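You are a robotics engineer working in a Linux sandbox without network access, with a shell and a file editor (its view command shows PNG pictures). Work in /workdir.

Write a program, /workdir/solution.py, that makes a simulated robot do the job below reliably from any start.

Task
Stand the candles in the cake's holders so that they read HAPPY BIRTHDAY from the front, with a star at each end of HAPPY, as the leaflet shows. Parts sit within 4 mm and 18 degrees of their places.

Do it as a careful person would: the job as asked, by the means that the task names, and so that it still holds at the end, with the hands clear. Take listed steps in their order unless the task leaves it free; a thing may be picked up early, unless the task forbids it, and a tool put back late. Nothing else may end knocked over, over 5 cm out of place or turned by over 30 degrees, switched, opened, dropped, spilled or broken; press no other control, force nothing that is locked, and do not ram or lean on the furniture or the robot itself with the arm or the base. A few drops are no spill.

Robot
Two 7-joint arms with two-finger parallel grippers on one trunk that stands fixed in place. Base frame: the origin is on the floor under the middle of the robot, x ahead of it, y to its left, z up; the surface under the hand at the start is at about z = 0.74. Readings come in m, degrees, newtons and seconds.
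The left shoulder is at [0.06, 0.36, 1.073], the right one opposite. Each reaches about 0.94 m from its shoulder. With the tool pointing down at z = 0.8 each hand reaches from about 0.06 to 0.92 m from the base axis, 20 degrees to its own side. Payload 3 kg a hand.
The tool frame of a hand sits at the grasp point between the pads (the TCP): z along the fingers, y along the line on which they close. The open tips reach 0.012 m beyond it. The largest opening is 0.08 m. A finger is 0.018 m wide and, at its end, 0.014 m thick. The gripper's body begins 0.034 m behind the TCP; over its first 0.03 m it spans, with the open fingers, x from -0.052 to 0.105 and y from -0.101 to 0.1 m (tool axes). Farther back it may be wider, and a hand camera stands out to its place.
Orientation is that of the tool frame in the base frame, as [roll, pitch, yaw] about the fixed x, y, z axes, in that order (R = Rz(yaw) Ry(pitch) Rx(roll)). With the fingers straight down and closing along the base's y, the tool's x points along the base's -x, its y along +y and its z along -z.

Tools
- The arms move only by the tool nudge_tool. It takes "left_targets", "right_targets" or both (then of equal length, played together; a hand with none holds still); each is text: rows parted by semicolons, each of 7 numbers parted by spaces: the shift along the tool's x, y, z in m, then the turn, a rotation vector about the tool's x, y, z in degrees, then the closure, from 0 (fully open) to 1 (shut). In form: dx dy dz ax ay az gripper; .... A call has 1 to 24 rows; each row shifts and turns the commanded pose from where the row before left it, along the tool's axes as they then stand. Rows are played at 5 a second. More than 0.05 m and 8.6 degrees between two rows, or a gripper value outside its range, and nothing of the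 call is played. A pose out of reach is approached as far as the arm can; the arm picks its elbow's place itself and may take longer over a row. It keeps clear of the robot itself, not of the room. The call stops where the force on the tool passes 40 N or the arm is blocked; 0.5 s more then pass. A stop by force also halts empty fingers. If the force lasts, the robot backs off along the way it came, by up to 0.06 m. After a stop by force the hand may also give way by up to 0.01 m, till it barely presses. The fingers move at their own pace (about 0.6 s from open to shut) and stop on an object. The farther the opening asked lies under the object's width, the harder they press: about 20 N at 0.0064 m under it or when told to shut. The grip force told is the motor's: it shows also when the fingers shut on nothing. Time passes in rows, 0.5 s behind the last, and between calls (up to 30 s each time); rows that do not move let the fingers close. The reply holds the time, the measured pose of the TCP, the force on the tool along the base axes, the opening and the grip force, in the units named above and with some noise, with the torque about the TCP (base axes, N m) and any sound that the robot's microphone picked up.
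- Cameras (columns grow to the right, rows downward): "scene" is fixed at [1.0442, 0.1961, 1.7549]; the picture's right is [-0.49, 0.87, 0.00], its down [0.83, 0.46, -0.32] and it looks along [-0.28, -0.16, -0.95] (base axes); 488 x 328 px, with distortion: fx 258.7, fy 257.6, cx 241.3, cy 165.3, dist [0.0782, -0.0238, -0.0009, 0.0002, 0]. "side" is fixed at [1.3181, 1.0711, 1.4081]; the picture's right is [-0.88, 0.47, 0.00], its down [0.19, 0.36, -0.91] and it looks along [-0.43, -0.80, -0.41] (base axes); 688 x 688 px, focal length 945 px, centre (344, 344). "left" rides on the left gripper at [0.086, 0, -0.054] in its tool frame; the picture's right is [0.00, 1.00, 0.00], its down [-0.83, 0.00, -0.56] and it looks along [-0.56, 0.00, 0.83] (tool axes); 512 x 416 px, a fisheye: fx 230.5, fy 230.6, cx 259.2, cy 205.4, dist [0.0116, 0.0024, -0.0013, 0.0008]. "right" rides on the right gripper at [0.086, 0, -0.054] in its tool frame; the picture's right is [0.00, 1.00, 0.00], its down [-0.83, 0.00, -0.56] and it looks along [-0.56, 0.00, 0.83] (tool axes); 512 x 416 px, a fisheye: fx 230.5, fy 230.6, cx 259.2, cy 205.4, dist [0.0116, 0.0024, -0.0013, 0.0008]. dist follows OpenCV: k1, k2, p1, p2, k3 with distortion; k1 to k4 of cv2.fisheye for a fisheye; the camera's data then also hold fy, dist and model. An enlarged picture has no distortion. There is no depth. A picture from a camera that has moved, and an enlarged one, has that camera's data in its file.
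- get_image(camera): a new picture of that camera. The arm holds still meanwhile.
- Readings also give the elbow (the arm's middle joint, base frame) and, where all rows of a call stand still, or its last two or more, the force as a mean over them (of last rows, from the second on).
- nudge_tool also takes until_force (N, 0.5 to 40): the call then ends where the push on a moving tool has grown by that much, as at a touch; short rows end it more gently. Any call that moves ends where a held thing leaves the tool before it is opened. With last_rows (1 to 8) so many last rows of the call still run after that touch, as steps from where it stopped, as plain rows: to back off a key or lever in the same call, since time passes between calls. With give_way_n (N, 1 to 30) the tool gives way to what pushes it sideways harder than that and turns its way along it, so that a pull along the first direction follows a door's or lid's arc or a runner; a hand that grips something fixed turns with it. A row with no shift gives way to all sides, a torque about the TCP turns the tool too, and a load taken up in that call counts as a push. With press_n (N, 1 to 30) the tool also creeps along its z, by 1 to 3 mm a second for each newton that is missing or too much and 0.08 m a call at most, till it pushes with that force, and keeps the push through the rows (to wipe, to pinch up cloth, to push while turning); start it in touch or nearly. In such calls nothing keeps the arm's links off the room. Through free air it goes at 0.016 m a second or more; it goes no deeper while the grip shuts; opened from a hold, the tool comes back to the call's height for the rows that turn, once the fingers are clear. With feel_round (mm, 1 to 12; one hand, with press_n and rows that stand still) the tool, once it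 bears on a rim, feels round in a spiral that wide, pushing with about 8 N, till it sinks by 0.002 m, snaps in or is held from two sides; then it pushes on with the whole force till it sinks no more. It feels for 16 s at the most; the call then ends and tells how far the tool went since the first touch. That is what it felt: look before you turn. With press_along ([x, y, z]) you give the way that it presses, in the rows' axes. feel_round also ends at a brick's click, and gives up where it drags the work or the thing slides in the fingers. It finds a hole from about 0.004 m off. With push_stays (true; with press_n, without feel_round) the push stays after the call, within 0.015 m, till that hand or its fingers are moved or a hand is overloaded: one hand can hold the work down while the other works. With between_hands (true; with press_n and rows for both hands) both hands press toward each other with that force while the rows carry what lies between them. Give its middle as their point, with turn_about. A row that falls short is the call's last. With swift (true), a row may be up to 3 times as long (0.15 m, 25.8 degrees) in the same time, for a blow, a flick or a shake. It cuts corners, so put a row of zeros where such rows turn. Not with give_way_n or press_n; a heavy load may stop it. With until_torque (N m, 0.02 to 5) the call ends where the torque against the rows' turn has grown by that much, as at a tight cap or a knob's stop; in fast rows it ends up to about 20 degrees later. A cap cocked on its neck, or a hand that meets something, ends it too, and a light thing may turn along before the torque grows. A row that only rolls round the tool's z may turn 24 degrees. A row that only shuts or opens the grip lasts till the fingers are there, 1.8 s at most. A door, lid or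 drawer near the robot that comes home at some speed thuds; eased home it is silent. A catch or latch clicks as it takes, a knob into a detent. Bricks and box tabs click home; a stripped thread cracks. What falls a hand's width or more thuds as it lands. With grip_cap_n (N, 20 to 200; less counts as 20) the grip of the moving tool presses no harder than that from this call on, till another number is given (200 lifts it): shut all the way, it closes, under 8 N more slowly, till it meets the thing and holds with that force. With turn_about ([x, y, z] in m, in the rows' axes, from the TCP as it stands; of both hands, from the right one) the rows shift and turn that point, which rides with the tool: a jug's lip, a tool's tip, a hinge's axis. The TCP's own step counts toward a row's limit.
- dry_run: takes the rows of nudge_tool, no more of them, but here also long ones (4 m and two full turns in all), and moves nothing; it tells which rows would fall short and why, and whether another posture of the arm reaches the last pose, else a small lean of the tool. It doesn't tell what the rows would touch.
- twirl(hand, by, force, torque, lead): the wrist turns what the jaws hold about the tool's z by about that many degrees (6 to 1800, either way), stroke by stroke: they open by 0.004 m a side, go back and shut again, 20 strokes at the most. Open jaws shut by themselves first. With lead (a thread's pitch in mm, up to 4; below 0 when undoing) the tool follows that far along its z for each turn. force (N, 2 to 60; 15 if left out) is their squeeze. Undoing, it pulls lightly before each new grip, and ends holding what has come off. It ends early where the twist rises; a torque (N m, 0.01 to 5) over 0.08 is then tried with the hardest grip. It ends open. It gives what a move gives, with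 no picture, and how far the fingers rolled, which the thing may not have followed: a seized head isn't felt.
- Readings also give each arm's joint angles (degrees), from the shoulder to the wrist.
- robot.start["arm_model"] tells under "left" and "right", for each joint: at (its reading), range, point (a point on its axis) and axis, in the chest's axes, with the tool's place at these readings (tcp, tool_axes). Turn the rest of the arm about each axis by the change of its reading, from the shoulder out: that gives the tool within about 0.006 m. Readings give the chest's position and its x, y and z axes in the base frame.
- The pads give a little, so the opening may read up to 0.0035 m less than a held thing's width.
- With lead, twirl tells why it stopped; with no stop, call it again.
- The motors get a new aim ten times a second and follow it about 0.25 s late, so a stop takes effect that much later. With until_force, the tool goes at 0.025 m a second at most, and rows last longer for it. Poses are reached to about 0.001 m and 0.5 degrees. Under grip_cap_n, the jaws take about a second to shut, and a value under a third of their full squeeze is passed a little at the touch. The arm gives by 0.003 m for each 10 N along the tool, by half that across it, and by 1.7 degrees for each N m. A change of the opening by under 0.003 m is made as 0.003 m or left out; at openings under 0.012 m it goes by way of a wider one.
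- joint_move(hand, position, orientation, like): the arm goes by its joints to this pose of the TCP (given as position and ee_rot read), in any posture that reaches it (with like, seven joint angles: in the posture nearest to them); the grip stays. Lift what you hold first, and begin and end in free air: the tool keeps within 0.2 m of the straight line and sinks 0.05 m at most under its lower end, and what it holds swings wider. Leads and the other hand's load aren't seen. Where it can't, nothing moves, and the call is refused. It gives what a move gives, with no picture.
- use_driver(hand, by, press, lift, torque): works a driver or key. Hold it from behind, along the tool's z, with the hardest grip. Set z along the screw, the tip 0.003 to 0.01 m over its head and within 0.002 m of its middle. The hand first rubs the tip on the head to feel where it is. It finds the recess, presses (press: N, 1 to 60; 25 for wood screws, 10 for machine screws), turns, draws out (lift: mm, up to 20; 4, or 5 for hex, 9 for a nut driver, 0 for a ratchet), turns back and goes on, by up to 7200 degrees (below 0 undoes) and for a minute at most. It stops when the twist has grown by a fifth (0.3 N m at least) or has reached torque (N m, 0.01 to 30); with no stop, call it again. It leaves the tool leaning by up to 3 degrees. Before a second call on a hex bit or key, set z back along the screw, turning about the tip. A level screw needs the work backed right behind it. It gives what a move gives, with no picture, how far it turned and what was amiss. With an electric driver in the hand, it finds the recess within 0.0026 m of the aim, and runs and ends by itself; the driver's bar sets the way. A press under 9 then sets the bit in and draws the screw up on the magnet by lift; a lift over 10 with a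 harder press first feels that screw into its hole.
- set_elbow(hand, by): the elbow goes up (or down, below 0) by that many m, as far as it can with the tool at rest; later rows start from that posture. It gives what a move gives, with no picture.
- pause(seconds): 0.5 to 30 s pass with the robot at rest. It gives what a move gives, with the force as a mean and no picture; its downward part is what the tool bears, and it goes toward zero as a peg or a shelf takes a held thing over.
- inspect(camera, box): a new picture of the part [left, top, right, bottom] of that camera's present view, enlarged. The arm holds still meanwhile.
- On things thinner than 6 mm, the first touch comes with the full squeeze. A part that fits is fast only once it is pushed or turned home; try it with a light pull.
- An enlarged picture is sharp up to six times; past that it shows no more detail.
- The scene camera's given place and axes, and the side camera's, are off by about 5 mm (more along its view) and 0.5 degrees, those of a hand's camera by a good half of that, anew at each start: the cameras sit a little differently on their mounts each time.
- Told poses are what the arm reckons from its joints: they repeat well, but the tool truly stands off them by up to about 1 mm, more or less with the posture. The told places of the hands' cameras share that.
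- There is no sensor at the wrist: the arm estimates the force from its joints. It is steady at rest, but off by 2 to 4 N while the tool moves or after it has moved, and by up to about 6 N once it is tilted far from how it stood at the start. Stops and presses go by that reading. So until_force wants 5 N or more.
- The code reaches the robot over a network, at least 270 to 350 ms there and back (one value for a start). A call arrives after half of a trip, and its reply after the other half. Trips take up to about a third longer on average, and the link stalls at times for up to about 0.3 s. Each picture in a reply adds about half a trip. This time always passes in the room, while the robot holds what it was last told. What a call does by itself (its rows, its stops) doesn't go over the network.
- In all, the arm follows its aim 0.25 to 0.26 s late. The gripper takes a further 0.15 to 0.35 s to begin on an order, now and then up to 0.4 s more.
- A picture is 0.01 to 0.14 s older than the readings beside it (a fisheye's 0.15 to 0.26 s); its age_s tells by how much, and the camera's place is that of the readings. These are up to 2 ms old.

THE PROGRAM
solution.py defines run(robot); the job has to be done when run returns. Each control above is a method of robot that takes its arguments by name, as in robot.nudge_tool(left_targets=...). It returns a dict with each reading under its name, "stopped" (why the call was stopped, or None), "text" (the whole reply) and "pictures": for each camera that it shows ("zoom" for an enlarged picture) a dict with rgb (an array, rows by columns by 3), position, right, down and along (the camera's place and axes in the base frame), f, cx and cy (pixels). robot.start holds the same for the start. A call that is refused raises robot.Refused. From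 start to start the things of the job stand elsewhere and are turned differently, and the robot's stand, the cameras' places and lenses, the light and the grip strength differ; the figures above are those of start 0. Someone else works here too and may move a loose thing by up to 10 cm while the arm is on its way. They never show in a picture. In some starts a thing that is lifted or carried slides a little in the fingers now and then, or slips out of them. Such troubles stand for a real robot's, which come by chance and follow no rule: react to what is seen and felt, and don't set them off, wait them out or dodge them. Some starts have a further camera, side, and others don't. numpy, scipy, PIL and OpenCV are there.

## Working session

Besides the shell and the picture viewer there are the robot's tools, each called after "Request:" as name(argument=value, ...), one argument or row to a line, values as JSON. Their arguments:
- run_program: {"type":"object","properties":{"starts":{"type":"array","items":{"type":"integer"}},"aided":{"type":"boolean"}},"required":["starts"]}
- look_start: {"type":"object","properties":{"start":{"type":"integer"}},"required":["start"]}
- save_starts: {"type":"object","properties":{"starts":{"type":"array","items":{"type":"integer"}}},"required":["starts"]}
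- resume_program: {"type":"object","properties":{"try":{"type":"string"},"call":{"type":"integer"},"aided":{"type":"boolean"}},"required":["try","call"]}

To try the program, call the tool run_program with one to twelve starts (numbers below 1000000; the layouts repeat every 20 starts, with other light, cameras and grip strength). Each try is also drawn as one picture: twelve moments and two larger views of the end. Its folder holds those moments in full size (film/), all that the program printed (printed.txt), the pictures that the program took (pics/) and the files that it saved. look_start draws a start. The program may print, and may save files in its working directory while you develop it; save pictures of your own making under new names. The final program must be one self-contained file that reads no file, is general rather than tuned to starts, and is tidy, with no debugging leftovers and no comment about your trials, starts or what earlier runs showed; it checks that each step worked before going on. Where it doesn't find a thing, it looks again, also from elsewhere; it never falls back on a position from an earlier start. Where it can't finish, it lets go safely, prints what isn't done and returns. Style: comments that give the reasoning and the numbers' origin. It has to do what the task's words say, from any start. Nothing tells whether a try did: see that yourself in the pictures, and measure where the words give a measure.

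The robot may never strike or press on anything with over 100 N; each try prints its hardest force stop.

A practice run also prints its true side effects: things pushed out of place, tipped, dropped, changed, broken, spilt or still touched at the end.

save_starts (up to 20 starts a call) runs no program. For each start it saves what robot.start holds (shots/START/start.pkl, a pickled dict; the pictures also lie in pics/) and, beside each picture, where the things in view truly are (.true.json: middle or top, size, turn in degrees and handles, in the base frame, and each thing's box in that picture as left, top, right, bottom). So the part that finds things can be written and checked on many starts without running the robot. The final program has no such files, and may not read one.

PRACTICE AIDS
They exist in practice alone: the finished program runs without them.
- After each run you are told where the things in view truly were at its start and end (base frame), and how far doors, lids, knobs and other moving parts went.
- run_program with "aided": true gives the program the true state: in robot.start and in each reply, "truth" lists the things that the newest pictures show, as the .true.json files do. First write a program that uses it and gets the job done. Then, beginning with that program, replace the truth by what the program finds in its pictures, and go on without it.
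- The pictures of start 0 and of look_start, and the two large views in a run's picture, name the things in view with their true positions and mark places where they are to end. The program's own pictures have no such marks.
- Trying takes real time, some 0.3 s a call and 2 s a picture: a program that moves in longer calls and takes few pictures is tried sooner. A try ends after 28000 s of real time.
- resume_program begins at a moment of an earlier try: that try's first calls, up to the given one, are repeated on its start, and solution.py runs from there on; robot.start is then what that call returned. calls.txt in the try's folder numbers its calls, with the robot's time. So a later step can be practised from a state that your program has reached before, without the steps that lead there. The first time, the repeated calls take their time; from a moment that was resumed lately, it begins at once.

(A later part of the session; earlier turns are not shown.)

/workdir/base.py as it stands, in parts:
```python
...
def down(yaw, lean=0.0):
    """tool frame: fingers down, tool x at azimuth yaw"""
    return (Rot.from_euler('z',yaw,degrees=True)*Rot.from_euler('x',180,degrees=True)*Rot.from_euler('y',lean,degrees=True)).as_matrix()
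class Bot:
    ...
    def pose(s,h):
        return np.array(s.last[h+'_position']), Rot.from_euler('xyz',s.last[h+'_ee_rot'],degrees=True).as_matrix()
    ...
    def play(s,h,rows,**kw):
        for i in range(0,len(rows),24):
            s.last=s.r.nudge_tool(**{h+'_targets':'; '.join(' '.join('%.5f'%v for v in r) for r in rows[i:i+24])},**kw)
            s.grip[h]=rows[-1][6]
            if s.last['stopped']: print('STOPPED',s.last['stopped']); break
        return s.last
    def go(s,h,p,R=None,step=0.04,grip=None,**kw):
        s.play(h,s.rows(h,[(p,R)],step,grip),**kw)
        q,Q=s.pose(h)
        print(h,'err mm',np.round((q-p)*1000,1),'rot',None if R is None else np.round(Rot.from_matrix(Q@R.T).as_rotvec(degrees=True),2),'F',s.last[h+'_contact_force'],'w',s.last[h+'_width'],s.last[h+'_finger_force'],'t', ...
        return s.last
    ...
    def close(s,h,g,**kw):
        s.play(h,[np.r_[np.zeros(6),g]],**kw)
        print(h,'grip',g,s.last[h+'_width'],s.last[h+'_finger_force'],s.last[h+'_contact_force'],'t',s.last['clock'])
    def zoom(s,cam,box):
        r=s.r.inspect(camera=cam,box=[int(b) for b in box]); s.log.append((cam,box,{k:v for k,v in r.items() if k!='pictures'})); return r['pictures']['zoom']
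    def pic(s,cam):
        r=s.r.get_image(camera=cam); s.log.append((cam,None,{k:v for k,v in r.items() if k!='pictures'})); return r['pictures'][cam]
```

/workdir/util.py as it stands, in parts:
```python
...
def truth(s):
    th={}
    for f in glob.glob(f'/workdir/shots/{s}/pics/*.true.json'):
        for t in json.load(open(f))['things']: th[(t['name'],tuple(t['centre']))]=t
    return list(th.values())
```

View /workdir/my/a.png

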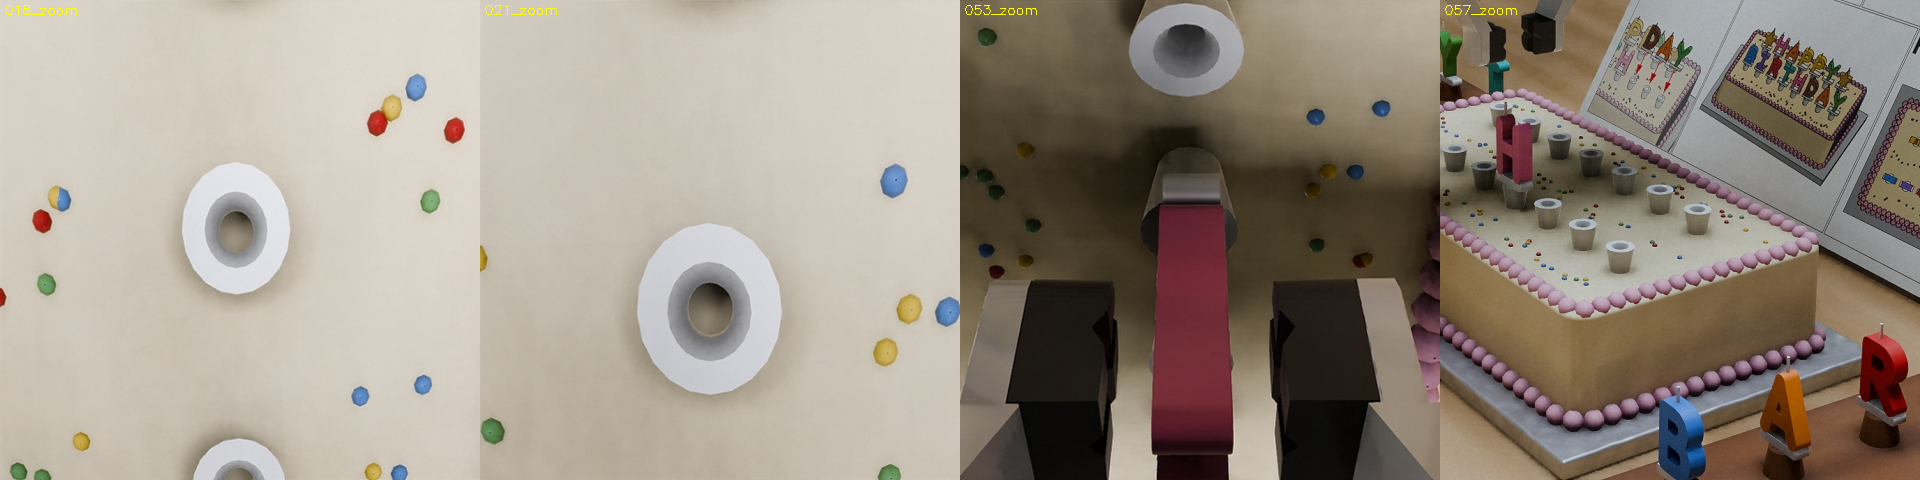

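```bash
cd /workdir; cat > reach.py <<'EOF'
from util import *
from scipy.spatial.transform import Rotation as Rot
SH={'L':np.array([0.06,0.36,1.073]),'R':np.array([0.06,-0.36,1.073])}
def wd(h,p,al,be):
    z=np.array([np.sin(np.radians(be)),np.cos(np.radians(be))*np.sin(np.radians(al)),-np.cos(np.radians(be))*np.cos(np.radians(al))])
    v=p-0.2071*z-SH[h]; a=v@z
    return np.hypot(np.sqrt(v@v-a*a)-0.088,a)
rows=[['star']+list('happy')+['star'],list('birthday')]
if __name__=='__main__':
  for s in range(20):
    T=truth(s); ck=[t for t in T if 'cake' in t['name']][0]; a=np.radians(ck['yaw']-90); c=np.array(ck['centre'][:2]); ex=np.array([np.cos(a),np.sin(a)]); ey=np.array([-ex[1],ex[0]])
    C={}
    for t in T:
        if 'candle' in t['name']: C.setdefault(t['name'].replace('letter ','').replace(' candle',''),[]).append(np.r_[t['centre'][:2],0.79])
    pl={}
    for r,row in enumerate(rows):
        for i,l in enumerate(row): pl.setdefault(l,[]).append(np.r_[c+ex*(r-0.5)*0.058+ey*(i-(len(row)-1)/2)*0.031,0.845])
    out=[]
    for l in C:
        for p,q in zip(sorted(C[l],key=lambda p:p[1]),sorted(pl[l],key=lambda p:p[1])):
            def best(als,b1,b2): return min((max(wd(h,p,al,b1),wd(h,q,al,b2)),h,al) for h in 'LR' for al in als)
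            d0=best([0],0,0); d1=best([0],3,5); d2=best(range(-15,16,5),3,5)
            if d0[0]>0.712: out.append(f"{l}:{d0[1]} {d0[0]:.3f}/{d1[0]:.3f}/{d2[0]:.3f}")
    H=[q for v in pl.values() for q in v]; 
    both=lambda Q,b:min(max(wd('L',q,0,b),wd('R',q,0,b)) for q in Q)
    print(s,ck['centre'][:2],'  '.join(out),'| front relay %.3f back %.3f rack %.3f'%(both([q for q in H if (q[:2]-c)@ex>0],0),both([q for q in H if (q[:2]-c)@ex<0],0),both([p for v in C.values() for p in v],0)))
EOF
python3 reach.py
```

```text
0 [0.738, 0.096] star:R 0.732/0.723/0.711  y:R 0.743/0.729/0.699  i:R 0.714/0.699/0.677  d:R 0.780/0.765/0.738 | front relay 0.711 back 0.656 rack 0.701
1 [0.623, 0.001]  | front relay 0.613 back 0.556 rack 0.664
2 [0.731, 0.102] d:R 0.779/0.765/0.737 | front relay 0.697 back 0.648 rack 0.662
3 [0.626, 0.052]  | front relay 0.614 back 0.568 rack 0.660
4 [0.702, 0.091] d:R 0.747/0.733/0.705 | front relay 0.682 back 0.626 rack 0.662
5 [0.673, 0.055]  | front relay 0.649 back 0.597 rack 0.660
6 [0.645, -0.052] b:L 0.719/0.706/0.676 | front relay 0.625 back 0.578 rack 0.660
7 [0.607, 0.111]  | front relay 0.593 back 0.554 rack 0.589
8 [0.601, -0.098]  | front relay 0.600 back 0.548 rack 0.589
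9 [0.625, 0.001]  | front relay 0.615 back 0.558 rack 0.656
10 [0.765, -0.06] h:L 0.750/0.735/0.712  a:L 0.721/0.705/0.685  b:L 0.818/0.804/0.776  r:R 0.774/0.766/0.737  d:R 0.723/0.708/0.688 | front relay 0.735 back 0.678 rack 0.732
11 [0.573, -0.053]  | front relay 0.568 back 0.522 rack 0.626
12 [0.62, -0.091] b:L 0.725/0.712/0.679 | front relay 0.610 back 0.555 rack 0.623
13 [0.601, -0.006]  | front relay 0.592 back 0.542 rack 0.664
14 [0.62, -0.091]  | front relay 0.606 back 0.550 rack 0.589
15 [0.577, 0.003]  | front relay 0.573 back 0.519 rack 0.664
16 [0.714, 0.044] b:L 0.719/0.704/0.680  d:R 0.730/0.715/0.689 | front relay 0.686 back 0.641 rack 0.695
17 [0.686, 0.045]  | front relay 0.659 back 0.615 rack 0.695
18 [0.625, -0.04]  | front relay 0.610 back 0.563 rack 0.626
19 [0.724, 0.049] b:L 0.721/0.706/0.682  d:R 0.742/0.727/0.702 | front relay 0.693 back 0.648 rack 0.691
```

```bash
cd /workdir; sed -i "s/^        print(h,'err mm'/        if VERB: print(h,'err mm'/; s/^        print(h,'grip'/        if VERB: print(h,'grip'/" base.py; cat > exp.py <<'EOF'
VERB=False
SH={'left':np.array([0.06,0.36,1.073]),'right':np.array([0.06,-0.36,1.073])}
def wd(h,p):
    v=np.array(p)+[0,0,0.2071]-SH[h]; return np.hypot(np.hypot(v[0],v[1])-0.088,v[2])
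def run(robot):
    b=Bot(robot)
    state={}
    def T(tag,held=None):
        tr=b.last['truth']
        for i,t in enumerate(tr):
            key=(t['name'],sum(1 for u in tr[:i] if u['name']==t['name']))
            if len(tr)==16 and key in state and key!=held:
                o=state[key]
                if np.linalg.norm(np.array(o['centre'])-t['centre'])>0.0025 or abs(o['yaw']-t['yaw'])>2 or abs(o['tilt']-t['tilt'])>2: print('  MOVED',tag,b.last['clock'],o,'->',t)
            if len(tr)==16: state[key]=t
        if len(tr)!=16: print('  only',len(tr))
        extra=[l for l in b.last['text'].split('\n') if not l.startswith(('left','right','chest','clock'))]
        if extra: print('  TEXT',tag,extra)
    T('start')
    def inhand(h,key,tag):
        T(tag,key); p,R=b.pose(h); t=state[key]; d=R.T@(np.array(t['centre'])-p)*1000
        if np.linalg.norm(d-[0,0,11.5])>2.0 or t['tilt']>1: print('  INHAND',tag,key,np.round(d,1),t,'w',b.last[h+'_width'],b.last[h+'_finger_force'],'t',b.last['clock'])
        return np.linalg.norm(d)<0.03*1000
    def cake():
        ck=state[('birthday cake',0)]; a=np.radians(ck['yaw']-90); ex=np.array([np.cos(a),np.sin(a)])
        return np.array(ck['centre'][:2]),ex,np.array([-ex[1],ex[0]]),ck['yaw']-90
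    rows=[['star']+list('happy')+['star'],list('birthday')]
    order=[(0,i) for i in (1,2,3,4,5,0,6)]+[(1,i) for i in range(8)]
    used=set(); side={'left':1,'right':-1}
    c,ex,ey,yaw=cake()
    park={h:[c[0]+0.0,c[1]+side[h]*0.36,0.98] for h in side}
    for h in side:
        p,R=b.pose(h); b.go(h,[p[0],p[1],1.1],R); b.go(h,[*park[h][:2],1.1],down(90*side[h])); b.go(h,park[h],None,grip=0.7); T('park')
    for r,i in order:
        l=rows[r][i]; name='star candle' if l=='star' else f'letter {l} candle'
        c,ex,ey,yaw=cake(); q=c+ex*(r-0.5)*0.058+ey*(i-(len(rows[r])-1)/2)*0.031
        twin=[(rr,ii) for rr,ii in order if rows[rr][ii]==l]
        keys=sorted([k for k in state if k[0]==name and k not in used],key=lambda k:state[k]['centre'][1])
        off=lambda ri:(ri[1]-(len(rows[ri[0]])-1)/2)
        key=keys[0] if off((r,i))==min(map(off,twin)) else keys[-1]
        used.add(key)
        h='left' if state[key]['centre'][1]>c[1] else 'right'
        if max(wd(h,[*q,0.845]),wd(h,state[key]['centre']))>0.716: print('skip',l); continue
        for _ in range(3):
            t=state[key]; p=t['centre'][:2]; R=down(t['yaw']-90+90*side[h])
            b.go(h,[*p,0.92],R,grip=0.7); T('over '+l)
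            b.go(h,[*p,0.84],R); T('hover '+l)
            if np.linalg.norm(np.array(state[key]['centre'][:2])-p)<0.002: break
        if state[key]['tilt']>10: print('lying',state[key]); b.go(h,park[h]); continue
        b.go(h,[*p,0.789],R,step=0.015); T('down '+l)
        b.close(h,1.0,grip_cap_n=20); ok=inhand(h,key,'grip')
        b.go(h,[*p,0.90],R,step=0.02); ok=inhand(h,key,'lift')
        if ok:
          for _ in range(3):
            c,ex,ey,yaw=cake(); q=c+ex*(r-0.5)*0.058+ey*(i-(len(rows[r])-1)/2)*0.031; R=down(yaw+90*side[h])
            b.go(h,[*q,0.90],R); ok=inhand(h,key,'carry')
            if np.linalg.norm(cake()[0]-c)<0.002: break
        if ok:
            b.go(h,[*q,0.86],R,step=0.02); ok=inhand(h,key,'above')
        if ok:
            p,Q=b.pose(h); d=np.array(state[key]['centre'])-p
            if np.linalg.norm(d-[0,0,-0.0115])>0.002 or state[key]['tilt']>1:
                b.zoom(h,[200,190,320,310]); b.pic('side')
            else: d=np.array([0,0,-0.0115])
            b.go(h,[*(q-d[:2]),0.8325-d[2]],R,step=0.004,until_force=6); inhand(h,key,'in')
            b.close(h,0.75); T('open',key)
            b.go(h,[*q,0.92],R,step=0.02); T('up '+l)
            t=state[key]; print(l,h,'placed err',np.round((np.array(t['centre'])-[*q,0.83])*1000,1),t['yaw']-90-yaw,t['tilt'],'t',b.last['clock'])
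        else:
            b.pic(h); b.pic('side'); b.last=robot.pause(seconds=1); T('lost'); print('LOST',state[key])
            p,R=b.pose(h); b.cmd[h]=(p,R); b.go(h,[*p[:2],0.92],R,grip=0.7)
        b.cmd[h]=b.pose(h)
        b.go(h,park[h],down(90*side[h])); T('parked')
EOF
cat base.py exp.py > solution.py
```

```text
(no output)
```

Request:
run_program(
  starts=[1,3,5,7,8,9],
  aided=true,
)

```text
start 1: the program ran to its end; ended at 306 s after 173 calls; force stops 0; side effects: none; picture: runs/005_start1/film.png
truly, at the start (base frame, m): birthday cake middle [0.623, 0.001, 0.779], turned 92.0 degrees; star candle middle [0.529, 0.29, 0.778], turned 90.0 degrees; letter h candle middle [0.583, -0.29, 0.778], turned 90.0 degrees; letter a candle middle [0.637, 0.222, 0.778], turned 90.0 degrees; letter p candle middle [0.637, -0.222, 0.778], turned 90.0 degrees; letter p candle middle [0.529, 0.222, 0.778], turned 90.0 degrees; letter y candle middle [0.529, -0.29, 0.778], turned 90.0 degrees; star candle middle [0.691, -0.222, 0.778], turned 90.0 degrees; letter b candle middle [0.691, 0.222, 0.778], turned 90.0 degrees; letter i candle middle [0.637, -0.29, 0.778], turned 90.0 degrees; letter r candle middle [0.583, 0.222, 0.778], turned 90.0 degrees; letter t candle middle [0.529, -0.222, 0.778], turned 90.0 degrees; letter h candle middle [0.637, 0.29, 0.778], turned 90.0 degrees; letter d candle middle [0.691, -0.29, 0.778], turned 90.0 degrees; letter a candle middle [0.583, -0.222, 0.778], turned 90.0 degrees; letter y candle middle [0.583, 0.29, 0.778], turned 90.0 degrees
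truly, at the end (base frame, m): birthday cake middle [0.623, 0.001, 0.779], turned 92.0 degrees; star candle middle [0.59, 0.092, 0.83], turned 92.0 degrees; letter h candle middle [0.595, -0.062, 0.83], turned 92.0 degrees; letter a candle middle [0.648, 0.079, 0.83], turned 92.0 degrees; letter p candle middle [0.593, -0.001, 0.83], turned 92.0 degrees; letter p candle middle [0.592, 0.03, 0.83], turned 92.0 degrees; letter y candle middle [0.591, 0.062, 0.83], turned 92.0 degrees; star candle middle [0.597, -0.093, 0.83], turned 92.0 degrees; letter b candle middle [0.655, -0.107, 0.83], turned 92.0 degrees; letter i candle middle [0.654, -0.076, 0.83], turned 92.0 degrees; letter r candle middle [0.653, -0.045, 0.83], turned 92.0 degrees; letter t candle middle [0.652, -0.014, 0.83], turned 93.0 degrees; letter h candle middle [0.651, 0.017, 0.83], turned 92.0 degrees; letter d candle middle [0.65, 0.048, 0.83], turned 92.0 degrees; letter a candle middle [0.594, -0.032, 0.83], turned 92.0 degrees; letter y candle middle [0.647, 0.11, 0.83], turned 92.0 degrees
t placed err [-0.2 -0.   0. ] 0.0 0 t 28.9
a right placed err [-0.1 -0.   0. ] 0.0 0 t 48.0
p right placed err [-1. -1.  0.] 0.0 0 t 66.6
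p left placed err [-0.9 -1.   0. ] 0.0 0 t 86.3
  INHAND in ('letter y candle', 0) [-0.6  0.2  9.6] {'name': 'letter y candle', 'centre': [0.591, 0.062, 0.834], 'size': [0.024, 0.008, 0.047], 'yaw': 92.0, 'tilt': 1, 'foot_top_z': [0.81, 0.857]} w 0.0076 21.1 t 103.3
y right placed err [-0.9  0.   0. ] 0.0 0 t 106.2
star right placed err [-0.3 -0.   0. ] 0.0 0 t 125.3
star left placed err [-0.8 -0.9  0. ] 0.0 0 t 144.2
b left placed err [-0.8 -0.6  0. ] 0.0 0 t 163.6
i right placed err [-0.7 -0.6  0. ] 0.0 0 t 183.1
r left placed err [-0.6 -0.5  0. ] 0.0 0 t 204.6
  INHAND grip ('letter t candle', 0) [-1.3 -0.1  9.2] {'name': 'letter t candle', 'centre': [0.53, -0.222, 0.778], 'size': [0.024, 0.008, 0.047], 'yaw': 90.0, 'tilt': 0, 'foot_top_z': [0.755, 0.801]} w 0.0076 21.1 t 214.6
  INHAND lift ('letter t candle', 0) [-1.4  0.1  9. ] {'name': 'letter t candle', 'centre': [0.53, -0.222, 0.89], 'size': [0.024, 0.008, 0.047], 'yaw': 90.0, 'tilt': 0, 'foot_top_z': [0.866, 0.913]} w 0.0076 20.6 t 216.6
  INHAND carry ('letter t candle', 0) [-1.3 -0.4  8.9] {'name': 'letter t candle', 'centre': [0.653, -0.012, 0.89], 'size': [0.024, 0.008, 0.047], 'yaw': 93.0, 'tilt': 0, 'foot_top_z': [0.866, 0.913]} w 0.0076 21.3 t 219.1
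  INHAND above ('letter t candle', 0) [-2.  -0.1  8.8] {'name': 'letter t candle', 'centre': [0.652, -0.012, 0.851], 'size': [0.024, 0.008, 0.047], 'yaw': 93.0, 'tilt': 0, 'foot_top_z': [0.828, 0.874]} w 0.0076 20.4 t 220.4
  INHAND in ('letter t candle', 0) [-1.   0.4  9.2] {'name': 'letter t candle', 'centre': [0.652, -0.014, 0.832], 'size': [0.024, 0.008, 0.047], 'yaw': 93.0, 'tilt': 0, 'foot_top_z': [0.809, 0.856]} w 0.0076 20.7 t 223.3
t right placed err [-0.5 -0.5  0. ] 1.0 0 t 226.4
h left placed err [-0.4 -0.5  0. ] 0.0 0 t 245.6
  INHAND carry ('letter d candle', 0) [1.2 0.8 9.8] {'name': 'letter d candle', 'centre': [0.65, 0.048, 0.89], 'size': [0.024, 0.008, 0.047], 'yaw': 92.0, 'tilt': 0, 'foot_top_z': [0.867, 0.913]} w 0.0076 20.8 t 258.8
  INHAND in ('letter d candle', 0) [0.6 0.1 9.5] {'name': 'letter d candle', 'centre': [0.65, 0.048, 0.835], 'size': [0.024, 0.008, 0.047], 'yaw': 92.0, 'tilt': 0, 'foot_top_z': [0.811, 0.858]} w 0.0076 21.0 t 262.0
d right placed err [-0.4 -0.5  0. ] 0.0 0 t 265.0
a left placed err [-1.3 -0.5  0. ] 0.0 0 t 284.2
y left placed err [-1.2 -0.4  0. ] 0.0 0 t 303.1

start 3: the program ran to its end; ended at 306 s after 171 calls; force stops 0; side effects: none; picture: runs/005_start3/film.png
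truly, at the start (base frame, m): birthday cake middle [0.626, 0.052, 0.779], turned 93.0 degrees; star candle middle [0.579, 0.34, 0.778], turned 90.0 degrees; letter h candle middle [0.633, -0.24, 0.778], turned 90.0 degrees; letter a candle middle [0.687, 0.272, 0.778], turned 90.0 degrees; letter p candle middle [0.687, -0.172, 0.778], turned 90.0 degrees; letter p candle middle [0.579, 0.272, 0.778], turned 90.0 degrees; letter y candle middle [0.579, -0.24, 0.778], turned 90.0 degrees; star candle middle [0.741, -0.172, 0.778], turned 90.0 degrees; letter b candle middle [0.741, 0.272, 0.778], turned 90.0 degrees; letter i candle middle [0.687, -0.24, 0.778], turned 90.0 degrees; letter r candle middle [0.633, 0.272, 0.778], turned 90.0 degrees; letter t candle middle [0.579, -0.172, 0.778], turned 90.0 degrees; letter h candle middle [0.687, 0.34, 0.778], turned 90.0 degrees; letter d candle middle [0.741, -0.24, 0.778], turned 90.0 degrees; letter a candle middle [0.633, -0.172, 0.778], turned 90.0 degrees; letter y candle middle [0.633, 0.34, 0.778], turned 90.0 degrees
truly, at the end (base frame, m): birthday cake middle [0.627, 0.052, 0.779], turned 93.0 degrees; star candle middle [0.592, 0.143, 0.83], turned 93.0 degrees; letter h candle middle [0.6, -0.012, 0.83], turned 93.0 degrees; letter a candle middle [0.651, 0.131, 0.83], turned 93.0 degrees; letter p candle middle [0.597, 0.05, 0.83], turned 93.0 degrees; letter p candle middle [0.595, 0.081, 0.83], turned 93.0 degrees; letter y candle middle [0.594, 0.112, 0.83], turned 93.0 degrees; star candle middle [0.602, -0.043, 0.83], turned 93.0 degrees; letter b candle middle [0.66, -0.055, 0.83], turned 93.0 degrees; letter i candle middle [0.659, -0.024, 0.83], turned 93.0 degrees; letter r candle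 middle [0.657, 0.007, 0.83], turned 93.0 degrees; letter t candle middle [0.656, 0.038, 0.83], turned 93.0 degrees; letter h candle middle [0.654, 0.069, 0.83], turned 93.0 degrees; letter d candle middle [0.652, 0.1, 0.83], turned 93.0 degrees; letter a candle middle [0.599, 0.019, 0.83], turned 93.0 degrees; letter y candle middle [0.65, 0.161, 0.83], turned 93.0 degrees
h right placed err [-0.3 -0.6  0. ] 0.0 0 t 28.6
a right placed err [-0.7 -0.5  0. ] 0.0 0 t 47.1
p right placed err [-0.  -0.5  0. ] 0.0 0 t 66.3
p left placed err [-0.4 -0.4  0. ] 0.0 0 t 85.8
y right placed err [ 0.2 -0.4  0. ] 0.0 0 t 105.7
  INHAND lift ('star candle', 1) [1.4 0.1 9.7] {'name': 'star candle', 'centre': [0.741, -0.173, 0.889], 'size': [0.026, 0.008, 0.047], 'yaw': 90.0, 'tilt': 1, 'foot_top_z': [0.865, 0.912]} w 0.0076 20.2 t 116.9
  INHAND in ('star candle', 1) [ 1.4 -0.2  9.7] {'name': 'star candle', 'centre': [0.602, -0.043, 0.834], 'size': [0.026, 0.008, 0.047], 'yaw': 93.0, 'tilt': 1, 'foot_top_z': [0.81, 0.857]} w 0.0076 20.9 t 122.0
star right placed err [-0.9 -0.6  0. ] 0.0 0 t 125.0
star left placed err [-0.2 -0.4  0. ] 0.0 0 t 143.4
b left placed err [-0.6 -0.2  0. ] 0.0 0 t 164.4
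i right placed err [-0.  -0.1  0. ] 0.0 0 t 183.8
r left placed err [-1.4 -0.1  0. ] 0.0 0 t 203.0
t right placed err [-1.8 -0.   0. ] 0.0 0 t 224.8
h left placed err [-1.1 -1.   0. ] 0.0 0 t 245.4
STOPPED stopped in row 5 (right hand): the force on the tool changed by as much as was asked; the commanded pose now lies on the row's line, as far along as the tool got
  TEXT in ["stopped in row 5 (right hand): the force on the tool changed by as much as was asked; the commanded pose now lies on the row's line, as far along as the tool got"]
d right placed err [-1.5  0.   0. ] 0.0 0 t 265.5
STOPPED stopped in row 5 (left hand): the force on the tool changed by as much as was asked; the commanded pose now lies on the row's line, as far along as the tool got
  TEXT in ["stopped in row 5 (left hand): the force on the tool changed by as much as was asked; the commanded pose now lies on the row's line, as far along as the tool got"]
a left placed err [-0.9  0.1  0. ] 0.0 0 t 284.9
y left placed err [-0.3 -0.9  0. ] 0.0 0 t 303.4

start 5: the program ran to its end; ended at 313 s after 171 calls; force stops 0; side effects: none; picture: runs/005_start5/film.png
truly, at the start (base frame, m): birthday cake middle [0.673, 0.055, 0.779], turned 86.0 degrees; star candle middle [0.579, 0.34, 0.778], turned 90.0 degrees; letter h candle middle [0.633, -0.24, 0.778], turned 90.0 degrees; letter a candle middle [0.687, 0.272, 0.778], turned 90.0 degrees; letter p candle middle [0.687, -0.172, 0.778], turned 90.0 degrees; letter p candle middle [0.579, 0.272, 0.778], turned 90.0 degrees; letter y candle middle [0.579, -0.24, 0.778], turned 90.0 degrees; star candle middle [0.741, -0.172, 0.778], turned 90.0 degrees; letter b candle middle [0.741, 0.272, 0.778], turned 90.0 degrees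; letter i candle middle [0.687, -0.24, 0.778], turned 90.0 degrees; letter r candle middle [0.633, 0.272, 0.778], turned 90.0 degrees; letter t candle middle [0.579, -0.172, 0.778], turned 90.0 degrees; letter h candle middle [0.687, 0.34, 0.778], turned 90.0 degrees; letter d candle middle [0.741, -0.24, 0.778], turned 90.0 degrees; letter a candle middle [0.633, -0.172, 0.778], turned 90.0 degrees; letter y candle middle [0.633, 0.34, 0.778], turned 90.0 degrees
truly, at the end (base frame, m): birthday cake middle [0.673, 0.055, 0.779], turned 86.0 degrees; star candle middle [0.65, 0.15, 0.83], turned 86.0 degrees; letter h candle middle [0.639, -0.005, 0.83], turned 86.0 degrees; letter a candle middle [0.706, 0.131, 0.83], turned 86.0 degrees; letter p candle middle [0.643, 0.057, 0.83], turned 86.0 degrees; letter p candle middle [0.645, 0.088, 0.83], turned 86.0 degrees; letter y candle middle [0.647, 0.119, 0.83], turned 86.0 degrees; star candle middle [0.638, -0.035, 0.83], turned 86.0 degrees; letter b candle middle [0.694, -0.055, 0.83], turned 86.0 degrees; letter i candle middle [0.697, -0.024, 0.83], turned 86.0 degrees; letter r candle middle [0.698, 0.007, 0.83], turned 86.0 degrees; letter t candle middle [0.7, 0.038, 0.83], turned 86.0 degrees; letter h candle middle [0.702, 0.069, 0.83], turned 86.0 degrees; letter d candle middle [0.704, 0.1, 0.83], turned 86.0 degrees; letter a candle middle [0.641, 0.026, 0.83], turned 86.0 degrees; letter y candle middle [0.708, 0.162, 0.83], turned 86.0 degrees
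h right placed err [ 0.3 -0.2  0. ] 0.0 0 t 29.1
a right placed err [ 0.1 -0.1  0. ] 0.0 0 t 48.1
p right placed err [-0.1 -0.   0. ] 0.0 0 t 68.4
p left placed err [-1.2  0.1  0. ] 0.0 0 t 88.5
y right placed err [-1.4  0.1  0. ] 0.0 0 t 108.6
star right placed err [0.4 0.8 0. ] 0.0 0 t 128.3
STOPPED stopped in row 5 (left hand): the force on the tool changed by as much as was asked; the commanded pose now lies on the row's line, as far along as the tool got
  TEXT in ["stopped in row 5 (left hand): the force on the tool changed by as much as was asked; the commanded pose now lies on the row's line, as far along as the tool got"]
star left placed err [-1.6  0.2  0. ] 0.0 0 t 148.8
b left placed err [0.6 0.3 0. ] 0.0 0 t 168.6
STOPPED stopped in row 5 (right hand): the force on the tool changed by as much as was asked; the commanded pose now lies on the row's line, as far along as the tool got
  TEXT in ["stopped in row 5 (right hand): the force on the tool changed by as much as was asked; the commanded pose now lies on the row's line, as far along as the tool got"]
i right placed err [0.5 0.3 0. ] 0.0 0 t 188.9
r left placed err [-0.7  0.4  0. ] 0.0 0 t 208.5
t right placed err [-0.8  0.5  0. ] 0.0 0 t 229.0
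h left placed err [-0.   0.6  0. ] 0.0 0 t 252.0
d right placed err [-0.2  0.6  0. ] 0.0 0 t 271.8
a left placed err [-1.3  0.7  0. ] 0.0 0 t 291.8
STOPPED stopped in row 5 (left hand): the force on the tool changed by as much as was asked; the commanded pose now lies on the row's line, as far along as the tool got
  TEXT in ["stopped in row 5 (left hand): the force on the tool changed by as much as was asked; the commanded pose now lies on the row's line, as far along as the tool got"]
y left placed err [-1.5  0.8  0. ] 0.0 0 t 310.6

start 7: the program ran to its end; ended at 332 s after 173 calls; force stops 0; side effects: none; picture: runs/005_start7/film.png
truly, at the start (base frame, m): birthday cake middle [0.607, 0.111, 0.779], turned 90.0 degrees; star candle middle [0.529, 0.39, 0.778], turned 90.0 degrees; letter h candle middle [0.583, -0.19, 0.778], turned 90.0 degrees; letter a candle middle [0.637, 0.322, 0.778], turned 90.0 degrees; letter p candle middle [0.637, -0.122, 0.778], turned 90.0 degrees; letter p candle middle [0.529, 0.322, 0.778], turned 90.0 degrees; letter y candle middle [0.529, -0.19, 0.778], turned 90.0 degrees; star candle middle [0.691, -0.122, 0.778], turned 90.0 degrees; letter b candle middle [0.691, 0.322, 0.778], turned 90.0 degrees; letter i candle middle [0.637, -0.19, 0.778], turned 90.0 degrees; letter r candle middle [0.583, 0.322, 0.778], turned 90.0 degrees; letter t candle middle [0.529, -0.122, 0.778], turned 90.0 degrees; letter h candle middle [0.637, 0.39, 0.778], turned 90.0 degrees; letter d candle middle [0.691, -0.19, 0.778], turned 90.0 degrees; letter a candle middle [0.583, -0.122, 0.778], turned 90.0 degrees; letter y candle middle [0.583, 0.39, 0.778], turned 90.0 degrees
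truly, at the end (base frame, m): birthday cake middle [0.607, 0.111, 0.779], turned 90.0 degrees; star candle middle [0.577, 0.204, 0.83], turned 90.0 degrees; letter h candle middle [0.577, 0.049, 0.83], turned 90.0 degrees; letter a candle middle [0.635, 0.189, 0.83], turned 90.0 degrees; letter p candle middle [0.577, 0.111, 0.83], turned 90.0 degrees; letter p candle middle [0.577, 0.142, 0.83], turned 90.0 degrees; letter y candle middle [0.577, 0.173, 0.83], turned 90.0 degrees; star candle middle [0.577, 0.018, 0.83], turned 90.0 degrees; letter b candle middle [0.635, 0.003, 0.83], turned 90.0 degrees; letter i candle middle [0.635, 0.034, 0.83], turned 90.0 degrees; letter r candle middle [0.635, 0.065, 0.83], turned 90.0 degrees; letter t candle middle [0.635, 0.096, 0.83], turned 90.0 degrees; letter h candle middle [0.635, 0.127, 0.83], turned 90.0 degrees; letter d candle middle [0.635, 0.158, 0.83], turned 90.0 degrees; letter a candle middle [0.577, 0.08, 0.83], turned 90.0 degrees; letter y candle middle [0.636, 0.22, 0.83], turned 90.0 degrees
h right placed err [-1.  0.  0.] 0.0 0 t 29.9
a right placed err [-1.  0.  0.] 0.0 0 t 50.3
p right placed err [-1.  0.  0.] 0.0 0 t 73.2
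p left placed err [-1. -0.  0.] 0.0 0 t 93.8
y right placed err [-1.  0.  0.] 0.0 0 t 115.0
STOPPED stopped in row 5 (right hand): the force on the tool changed by as much as was asked; the commanded pose now lies on the row's line, as far along as the tool got
  TEXT in ["stopped in row 5 (right hand): the force on the tool changed by as much as was asked; the commanded pose now lies on the row's line, as far along as the tool got"]
star right placed err [-1. -0.  0.] 0.0 0 t 138.4
star left placed err [-1. -0.  0.] 0.0 0 t 158.2
b left placed err [-1.  -0.5  0. ] 0.0 0 t 181.4
i right placed err [-1.   0.5  0. ] 0.0 0 t 202.5
r left placed err [-1.   0.5  0. ] 0.0 0 t 223.1
  INHAND above ('letter t candle', 0) [ 0.5 -0.8  9.6] {'name': 'letter t candle', 'centre': [0.637, 0.095, 0.85], 'size': [0.024, 0.008, 0.047], 'yaw': 90.0, 'tilt': 0, 'foot_top_z': [0.826, 0.873]} w 0.0076 25.0 t 239.4
t right placed err [-1.   0.5  0. ] 0.0 0 t 245.6
  INHAND in ('letter h candle', 1) [ 1.6 -0.  10.3] {'name': 'letter h candle', 'centre': [0.636, 0.127, 0.834], 'size': [0.024, 0.008, 0.047], 'yaw': 90.0, 'tilt': 0, 'foot_top_z': [0.81, 0.857]} w 0.0076 25.3 t 263.3
h left placed err [-1.   0.5  0. ] 0.0 0 t 266.5
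d right placed err [0.  0.5 0. ] 0.0 0 t 287.6
a left placed err [-1.   0.5  0. ] 0.0 0 t 308.7
y left placed err [0.  0.5 0. ] 0.0 0 t 329.8

start 8: the program ran to its end; ended at 322 s after 173 calls; force stops 0; side effects: none; picture: runs/005_start8/film.png
truly, at the start (base frame, m): birthday cake middle [0.601, -0.098, 0.779], turned 84.0 degrees; star candle middle [0.529, 0.19, 0.778], turned 90.0 degrees; letter h candle middle [0.583, -0.39, 0.778], turned 90.0 degrees; letter a candle middle [0.637, 0.122, 0.778], turned 90.0 degrees; letter p candle middle [0.637, -0.322, 0.778], turned 90.0 degrees; letter p candle middle [0.529, 0.122, 0.778], turned 90.0 degrees; letter y candle middle [0.529, -0.39, 0.778], turned 90.0 degrees; star candle middle [0.691, -0.322, 0.778], turned 90.0 degrees; letter b candle middle [0.691, 0.122, 0.778], turned 90.0 degrees; letter i candle middle [0.637, -0.39, 0.778], turned 90.0 degrees; letter r candle middle [0.583, 0.122, 0.778], turned 90.0 degrees; letter t candle middle [0.529, -0.322, 0.778], turned 90.0 degrees; letter h candle middle [0.637, 0.19, 0.778], turned 90.0 degrees; letter d candle middle [0.691, -0.39, 0.778], turned 90.0 degrees; letter a candle middle [0.583, -0.322, 0.778], turned 90.0 degrees; letter y candle middle [0.583, 0.19, 0.778], turned 90.0 degrees
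truly, at the end (base frame, m): birthday cake middle [0.601, -0.098, 0.779], turned 84.0 degrees; star candle middle [0.581, -0.003, 0.83], turned 84.0 degrees; letter h candle middle [0.565, -0.157, 0.83], turned 84.0 degrees; letter a candle middle [0.637, -0.024, 0.83], turned 84.0 degrees; letter p candle middle [0.571, -0.095, 0.83], turned 84.0 degrees; letter p candle middle [0.575, -0.064, 0.83], turned 84.0 degrees; letter y candle middle [0.578, -0.033, 0.83], turned 84.0 degrees; star candle middle [0.561, -0.187, 0.83], turned 84.0 degrees; letter b candle middle [0.617, -0.209, 0.83], turned 84.0 degrees; letter i candle middle [0.62, -0.178, 0.83], turned 84.0 degrees; letter r candle middle [0.624, -0.148, 0.83], turned 84.0 degrees; letter t candle middle [0.627, -0.117, 0.83], turned 83.0 degrees; letter h candle middle [0.63, -0.086, 0.83], turned 84.0 degrees; letter d candle middle [0.634, -0.055, 0.83], turned 84.0 degrees; letter a candle middle [0.568, -0.126, 0.83], turned 83.0 degrees; letter y candle middle [0.641, 0.007, 0.83], turned 84.0 degrees
.4  0.1  0. ] 0.0 0 t 90.7
y right placed err [-0.6  0.3  0. ] 0.0 0 t 111.4
STOPPED stopped in row 5 (right hand): the force on the tool changed by as much as was asked; the commanded pose now lies on the row's line, as far along as the tool got
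  TEXT in ["stopped in row 5 (right hand): the force on the tool changed by as much as was asked; the commanded pose now lies on the row's line, as far along as the tool got"]
star right placed err [-1.4  0.5  0. ] 1.0 0 t 132.2
star left placed err [-0.9 -0.5  0. ] 0.0 0 t 151.7
STOPPED stopped in row 5 (left hand): the force on the tool changed by as much as was asked; the commanded pose now lies on the row's line, as far along as the tool got
  TEXT in ["stopped in row 5 (left hand): the force on the tool changed by as much as was asked; the commanded pose now lies on the row's line, as far along as the tool got"]
b left placed err [-1.5 -0.1  0. ] 0.0 0 t 174.1
i right placed err [-1.7  0.1  0. ] 0.0 0 t 195.2
r left placed err [-1.  -0.7  0. ] 0.0 0 t 215.6
STOPPED stopped in row 5 (right hand): the force on the tool changed by as much as was asked; the commanded pose now lies on the row's line, as far along as the tool got
  TEXT in ["stopped in row 5 (right hand): the force on the tool changed by as much as was asked; the commanded pose now lies on the row's line, as far along as the tool got"]
t right placed err [-1.2 -0.6  0. ] -1.0 0 t 236.7
h left placed err [-1.5 -0.4  0. ] 0.0 0 t 256.9
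d right placed err [-0.7 -0.2  0. ] 0.0 0 t 277.9
a left placed err [-0.9 -0.   0. ] 0.0 0 t 298.7
  INHAND lift ('letter y candle', 1) [ 0.9 -0.5 14. ] {'name': 'letter y candle', 'centre': [0.582, 0.19, 0.887], 'size': [0.024, 0.008, 0.047], 'yaw': 90.0, 'tilt': 0, 'foot_top_z': [0.863, 0.91]} w 0.0077 19.2 t 310.1
  INHAND carry ('letter y candle', 1) [ 0.1 -0.5 14.5] {'name': 'letter y candle', 'centre': [0.641, 0.007, 0.886], 'size': [0.024, 0.008, 0.047], 'yaw': 84.0, 'tilt': 0, 'foot_top_z': [0.862, 0.909]} w 0.0077 19.8 t 312.0
  INHAND above ('letter y candle', 1) [ 0.9 -0.6 15.1] {'name': 'letter y candle', 'centre': [0.641, 0.007, 0.845], 'size': [0.024, 0.008, 0.047], 'yaw': 84.0, 'tilt': 0, 'foot_top_z': [0.822, 0.869]} w 0.0077 19.4 t 313.5
  INHAND in ('letter y candle', 1) [ 0.  -0.7 14.4] {'name': 'letter y candle', 'centre': [0.641, 0.006, 0.833], 'size': [0.024, 0.008, 0.047], 'yaw': 84.0, 'tilt': 1, 'foot_top_z': [0.809, 0.856]} w 0.0077 19.4 t 316.2
y left placed err [-0.2  0.1  0. ] 0.0 0 t 319.6

start 9: the program ran to its end; ended at 307 s after 171 calls; force stops 0; side effects: none; picture: runs/005_start9/film.png
truly, at the start (base frame, m): birthday cake middle [0.625, 0.001, 0.779], turned 91.0 degrees; star candle middle [0.529, 0.282, 0.778], turned 90.0 degrees; letter h candle middle [0.578, -0.285, 0.778], turned 87.0 degrees; letter a candle middle [0.636, 0.214, 0.778], turned 90.0 degrees; letter p candle middle [0.635, -0.219, 0.778], turned 87.0 degrees; letter p candle middle [0.528, 0.214, 0.778], turned 90.0 degrees; letter y candle middle [0.524, -0.282, 0.778], turned 87.0 degrees; star candle middle [0.689, -0.221, 0.778], turned 87.0 degrees; letter b candle middle [0.69, 0.213, 0.778], turned 90.0 degrees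; letter i candle middle [0.632, -0.287, 0.778], turned 87.0 degrees; letter r candle middle [0.582, 0.214, 0.778], turned 90.0 degrees; letter t candle middle [0.527, -0.214, 0.778], turned 87.0 degrees; letter h candle middle [0.637, 0.281, 0.778], turned 90.0 degrees; letter d candle middle [0.686, -0.289, 0.778], turned 87.0 degrees; letter a candle middle [0.581, -0.217, 0.778], turned 87.0 degrees; letter y candle middle [0.583, 0.282, 0.778], turned 90.0 degrees
truly, at the end (base frame, m): birthday cake middle [0.625, 0.001, 0.779], turned 91.0 degrees; star candle middle [0.594, 0.093, 0.83], turned 91.0 degrees; letter h candle middle [0.596, -0.062, 0.83], turned 91.0 degrees; letter a candle middle [0.652, 0.079, 0.83], turned 91.0 degrees; letter p candle middle [0.595, 0.0, 0.83], turned 91.0 degrees; letter p candle middle [0.595, 0.031, 0.83], turned 91.0 degrees; letter y candle middle [0.595, 0.062, 0.83], turned 91.0 degrees; star candle middle [0.597, -0.093, 0.83], turned 91.0 degrees; letter b candle middle [0.655, -0.107, 0.83], turned 91.0 degrees; letter i candle middle [0.655, -0.077, 0.83], turned 91.0 degrees; letter r candle middle [0.654, -0.045, 0.83], turned 91.0 degrees; letter t candle middle [0.654, -0.014, 0.83], turned 91.0 degrees; letter h candle middle [0.653, 0.017, 0.83], turned 91.0 degrees; letter d candle middle [0.653, 0.048, 0.83], turned 91.0 degrees; letter a candle middle [0.596, -0.031, 0.83], turned 91.0 degrees; letter y candle middle [0.652, 0.11, 0.83], turned 91.0 degrees
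h right placed err [-1.1 -0.5  0. ] 0.0 0 t 28.3
a right placed err [-0.5 -0.5  0. ] 0.0 0 t 47.4
  INHAND in ('letter p candle', 0) [0.4 0.4 9.3] {'name': 'letter p candle', 'centre': [0.595, 0.0, 0.834], 'size': [0.024, 0.008, 0.047], 'yaw': 91.0, 'tilt': 0, 'foot_top_z': [0.81, 0.857]} w 0.0078 21.9 t 63.4
p right placed err [-1.  -0.5  0. ] 0.0 0 t 66.3
p left placed err [-0.5 -0.5  0. ] 0.0 0 t 85.7
y right placed err [ 0.1 -0.5  0. ] 0.0 0 t 105.5
star right placed err [-0.6 -0.5  0. ] 0.0 0 t 125.0
star left placed err [-0.4 -0.5  0. ] 0.0 0 t 143.9
b left placed err [-0.9 -0.   0. ] 0.0 0 t 164.9
STOPPED stopped in row 5 (right hand): the force on the tool changed by as much as was asked; the commanded pose now lies on the row's line, as far along as the tool got
  TEXT in ["stopped in row 5 (right hand): the force on the tool changed by as much as was asked; the commanded pose now lies on the row's line, as far along as the tool got"]
i right placed err [-0.3 -1.   0. ] 0.0 0 t 185.2
r left placed err [-0.8 -0.   0. ] 0.0 0 t 205.9
t right placed err [-0.3 -0.   0. ] 0.0 0 t 225.7
h left placed err [-0.7 -0.   0. ] 0.0 0 t 246.7
d right placed err [-0.2  0.   0. ] 0.0 0 t 266.7
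a left placed err [-0.6  0.   0. ] 0.0 0 t 285.6
y left placed err [-0.1  0.   0. ] 0.0 0 t 304.1
```

```bash
cd /workdir; python3 - <<'EOF'
s=open('exp.py').read()
s=s.replace("if extra: print","if extra and 'as much as was asked' not in extra[0]: print")
s=s.replace(">2.0 or t['tilt']>1: print('  INHAND',tag,key,np.round(d,1),t,",">2.8 or t['tilt']>1: print('  INHAND',tag,key,np.round(d,1),t['tilt'],t['yaw'],")
s=s.replace("t=state[key]; print(l,h,'placed err'","t=state[key]\n            if np.linalg.norm(np.array(t['centre'])-[*q,0.83])>0.003: print(l,h,'placed err'")
s=s.replace("o,'->',t)","key,o['centre'],o['yaw'],'->',t['centre'],t['yaw'],t['tilt'])")
s=s.replace("print('skip',l); continue","continue")
open('exp.py','w').write(s)
s=open('base.py').read()
s=s.replace("print('STOPPED',s.last['stopped']); break","break")
open('base.py','w').write(s)
EOF
cat base.py exp.py > solution.py
```

```text
(no output)
```

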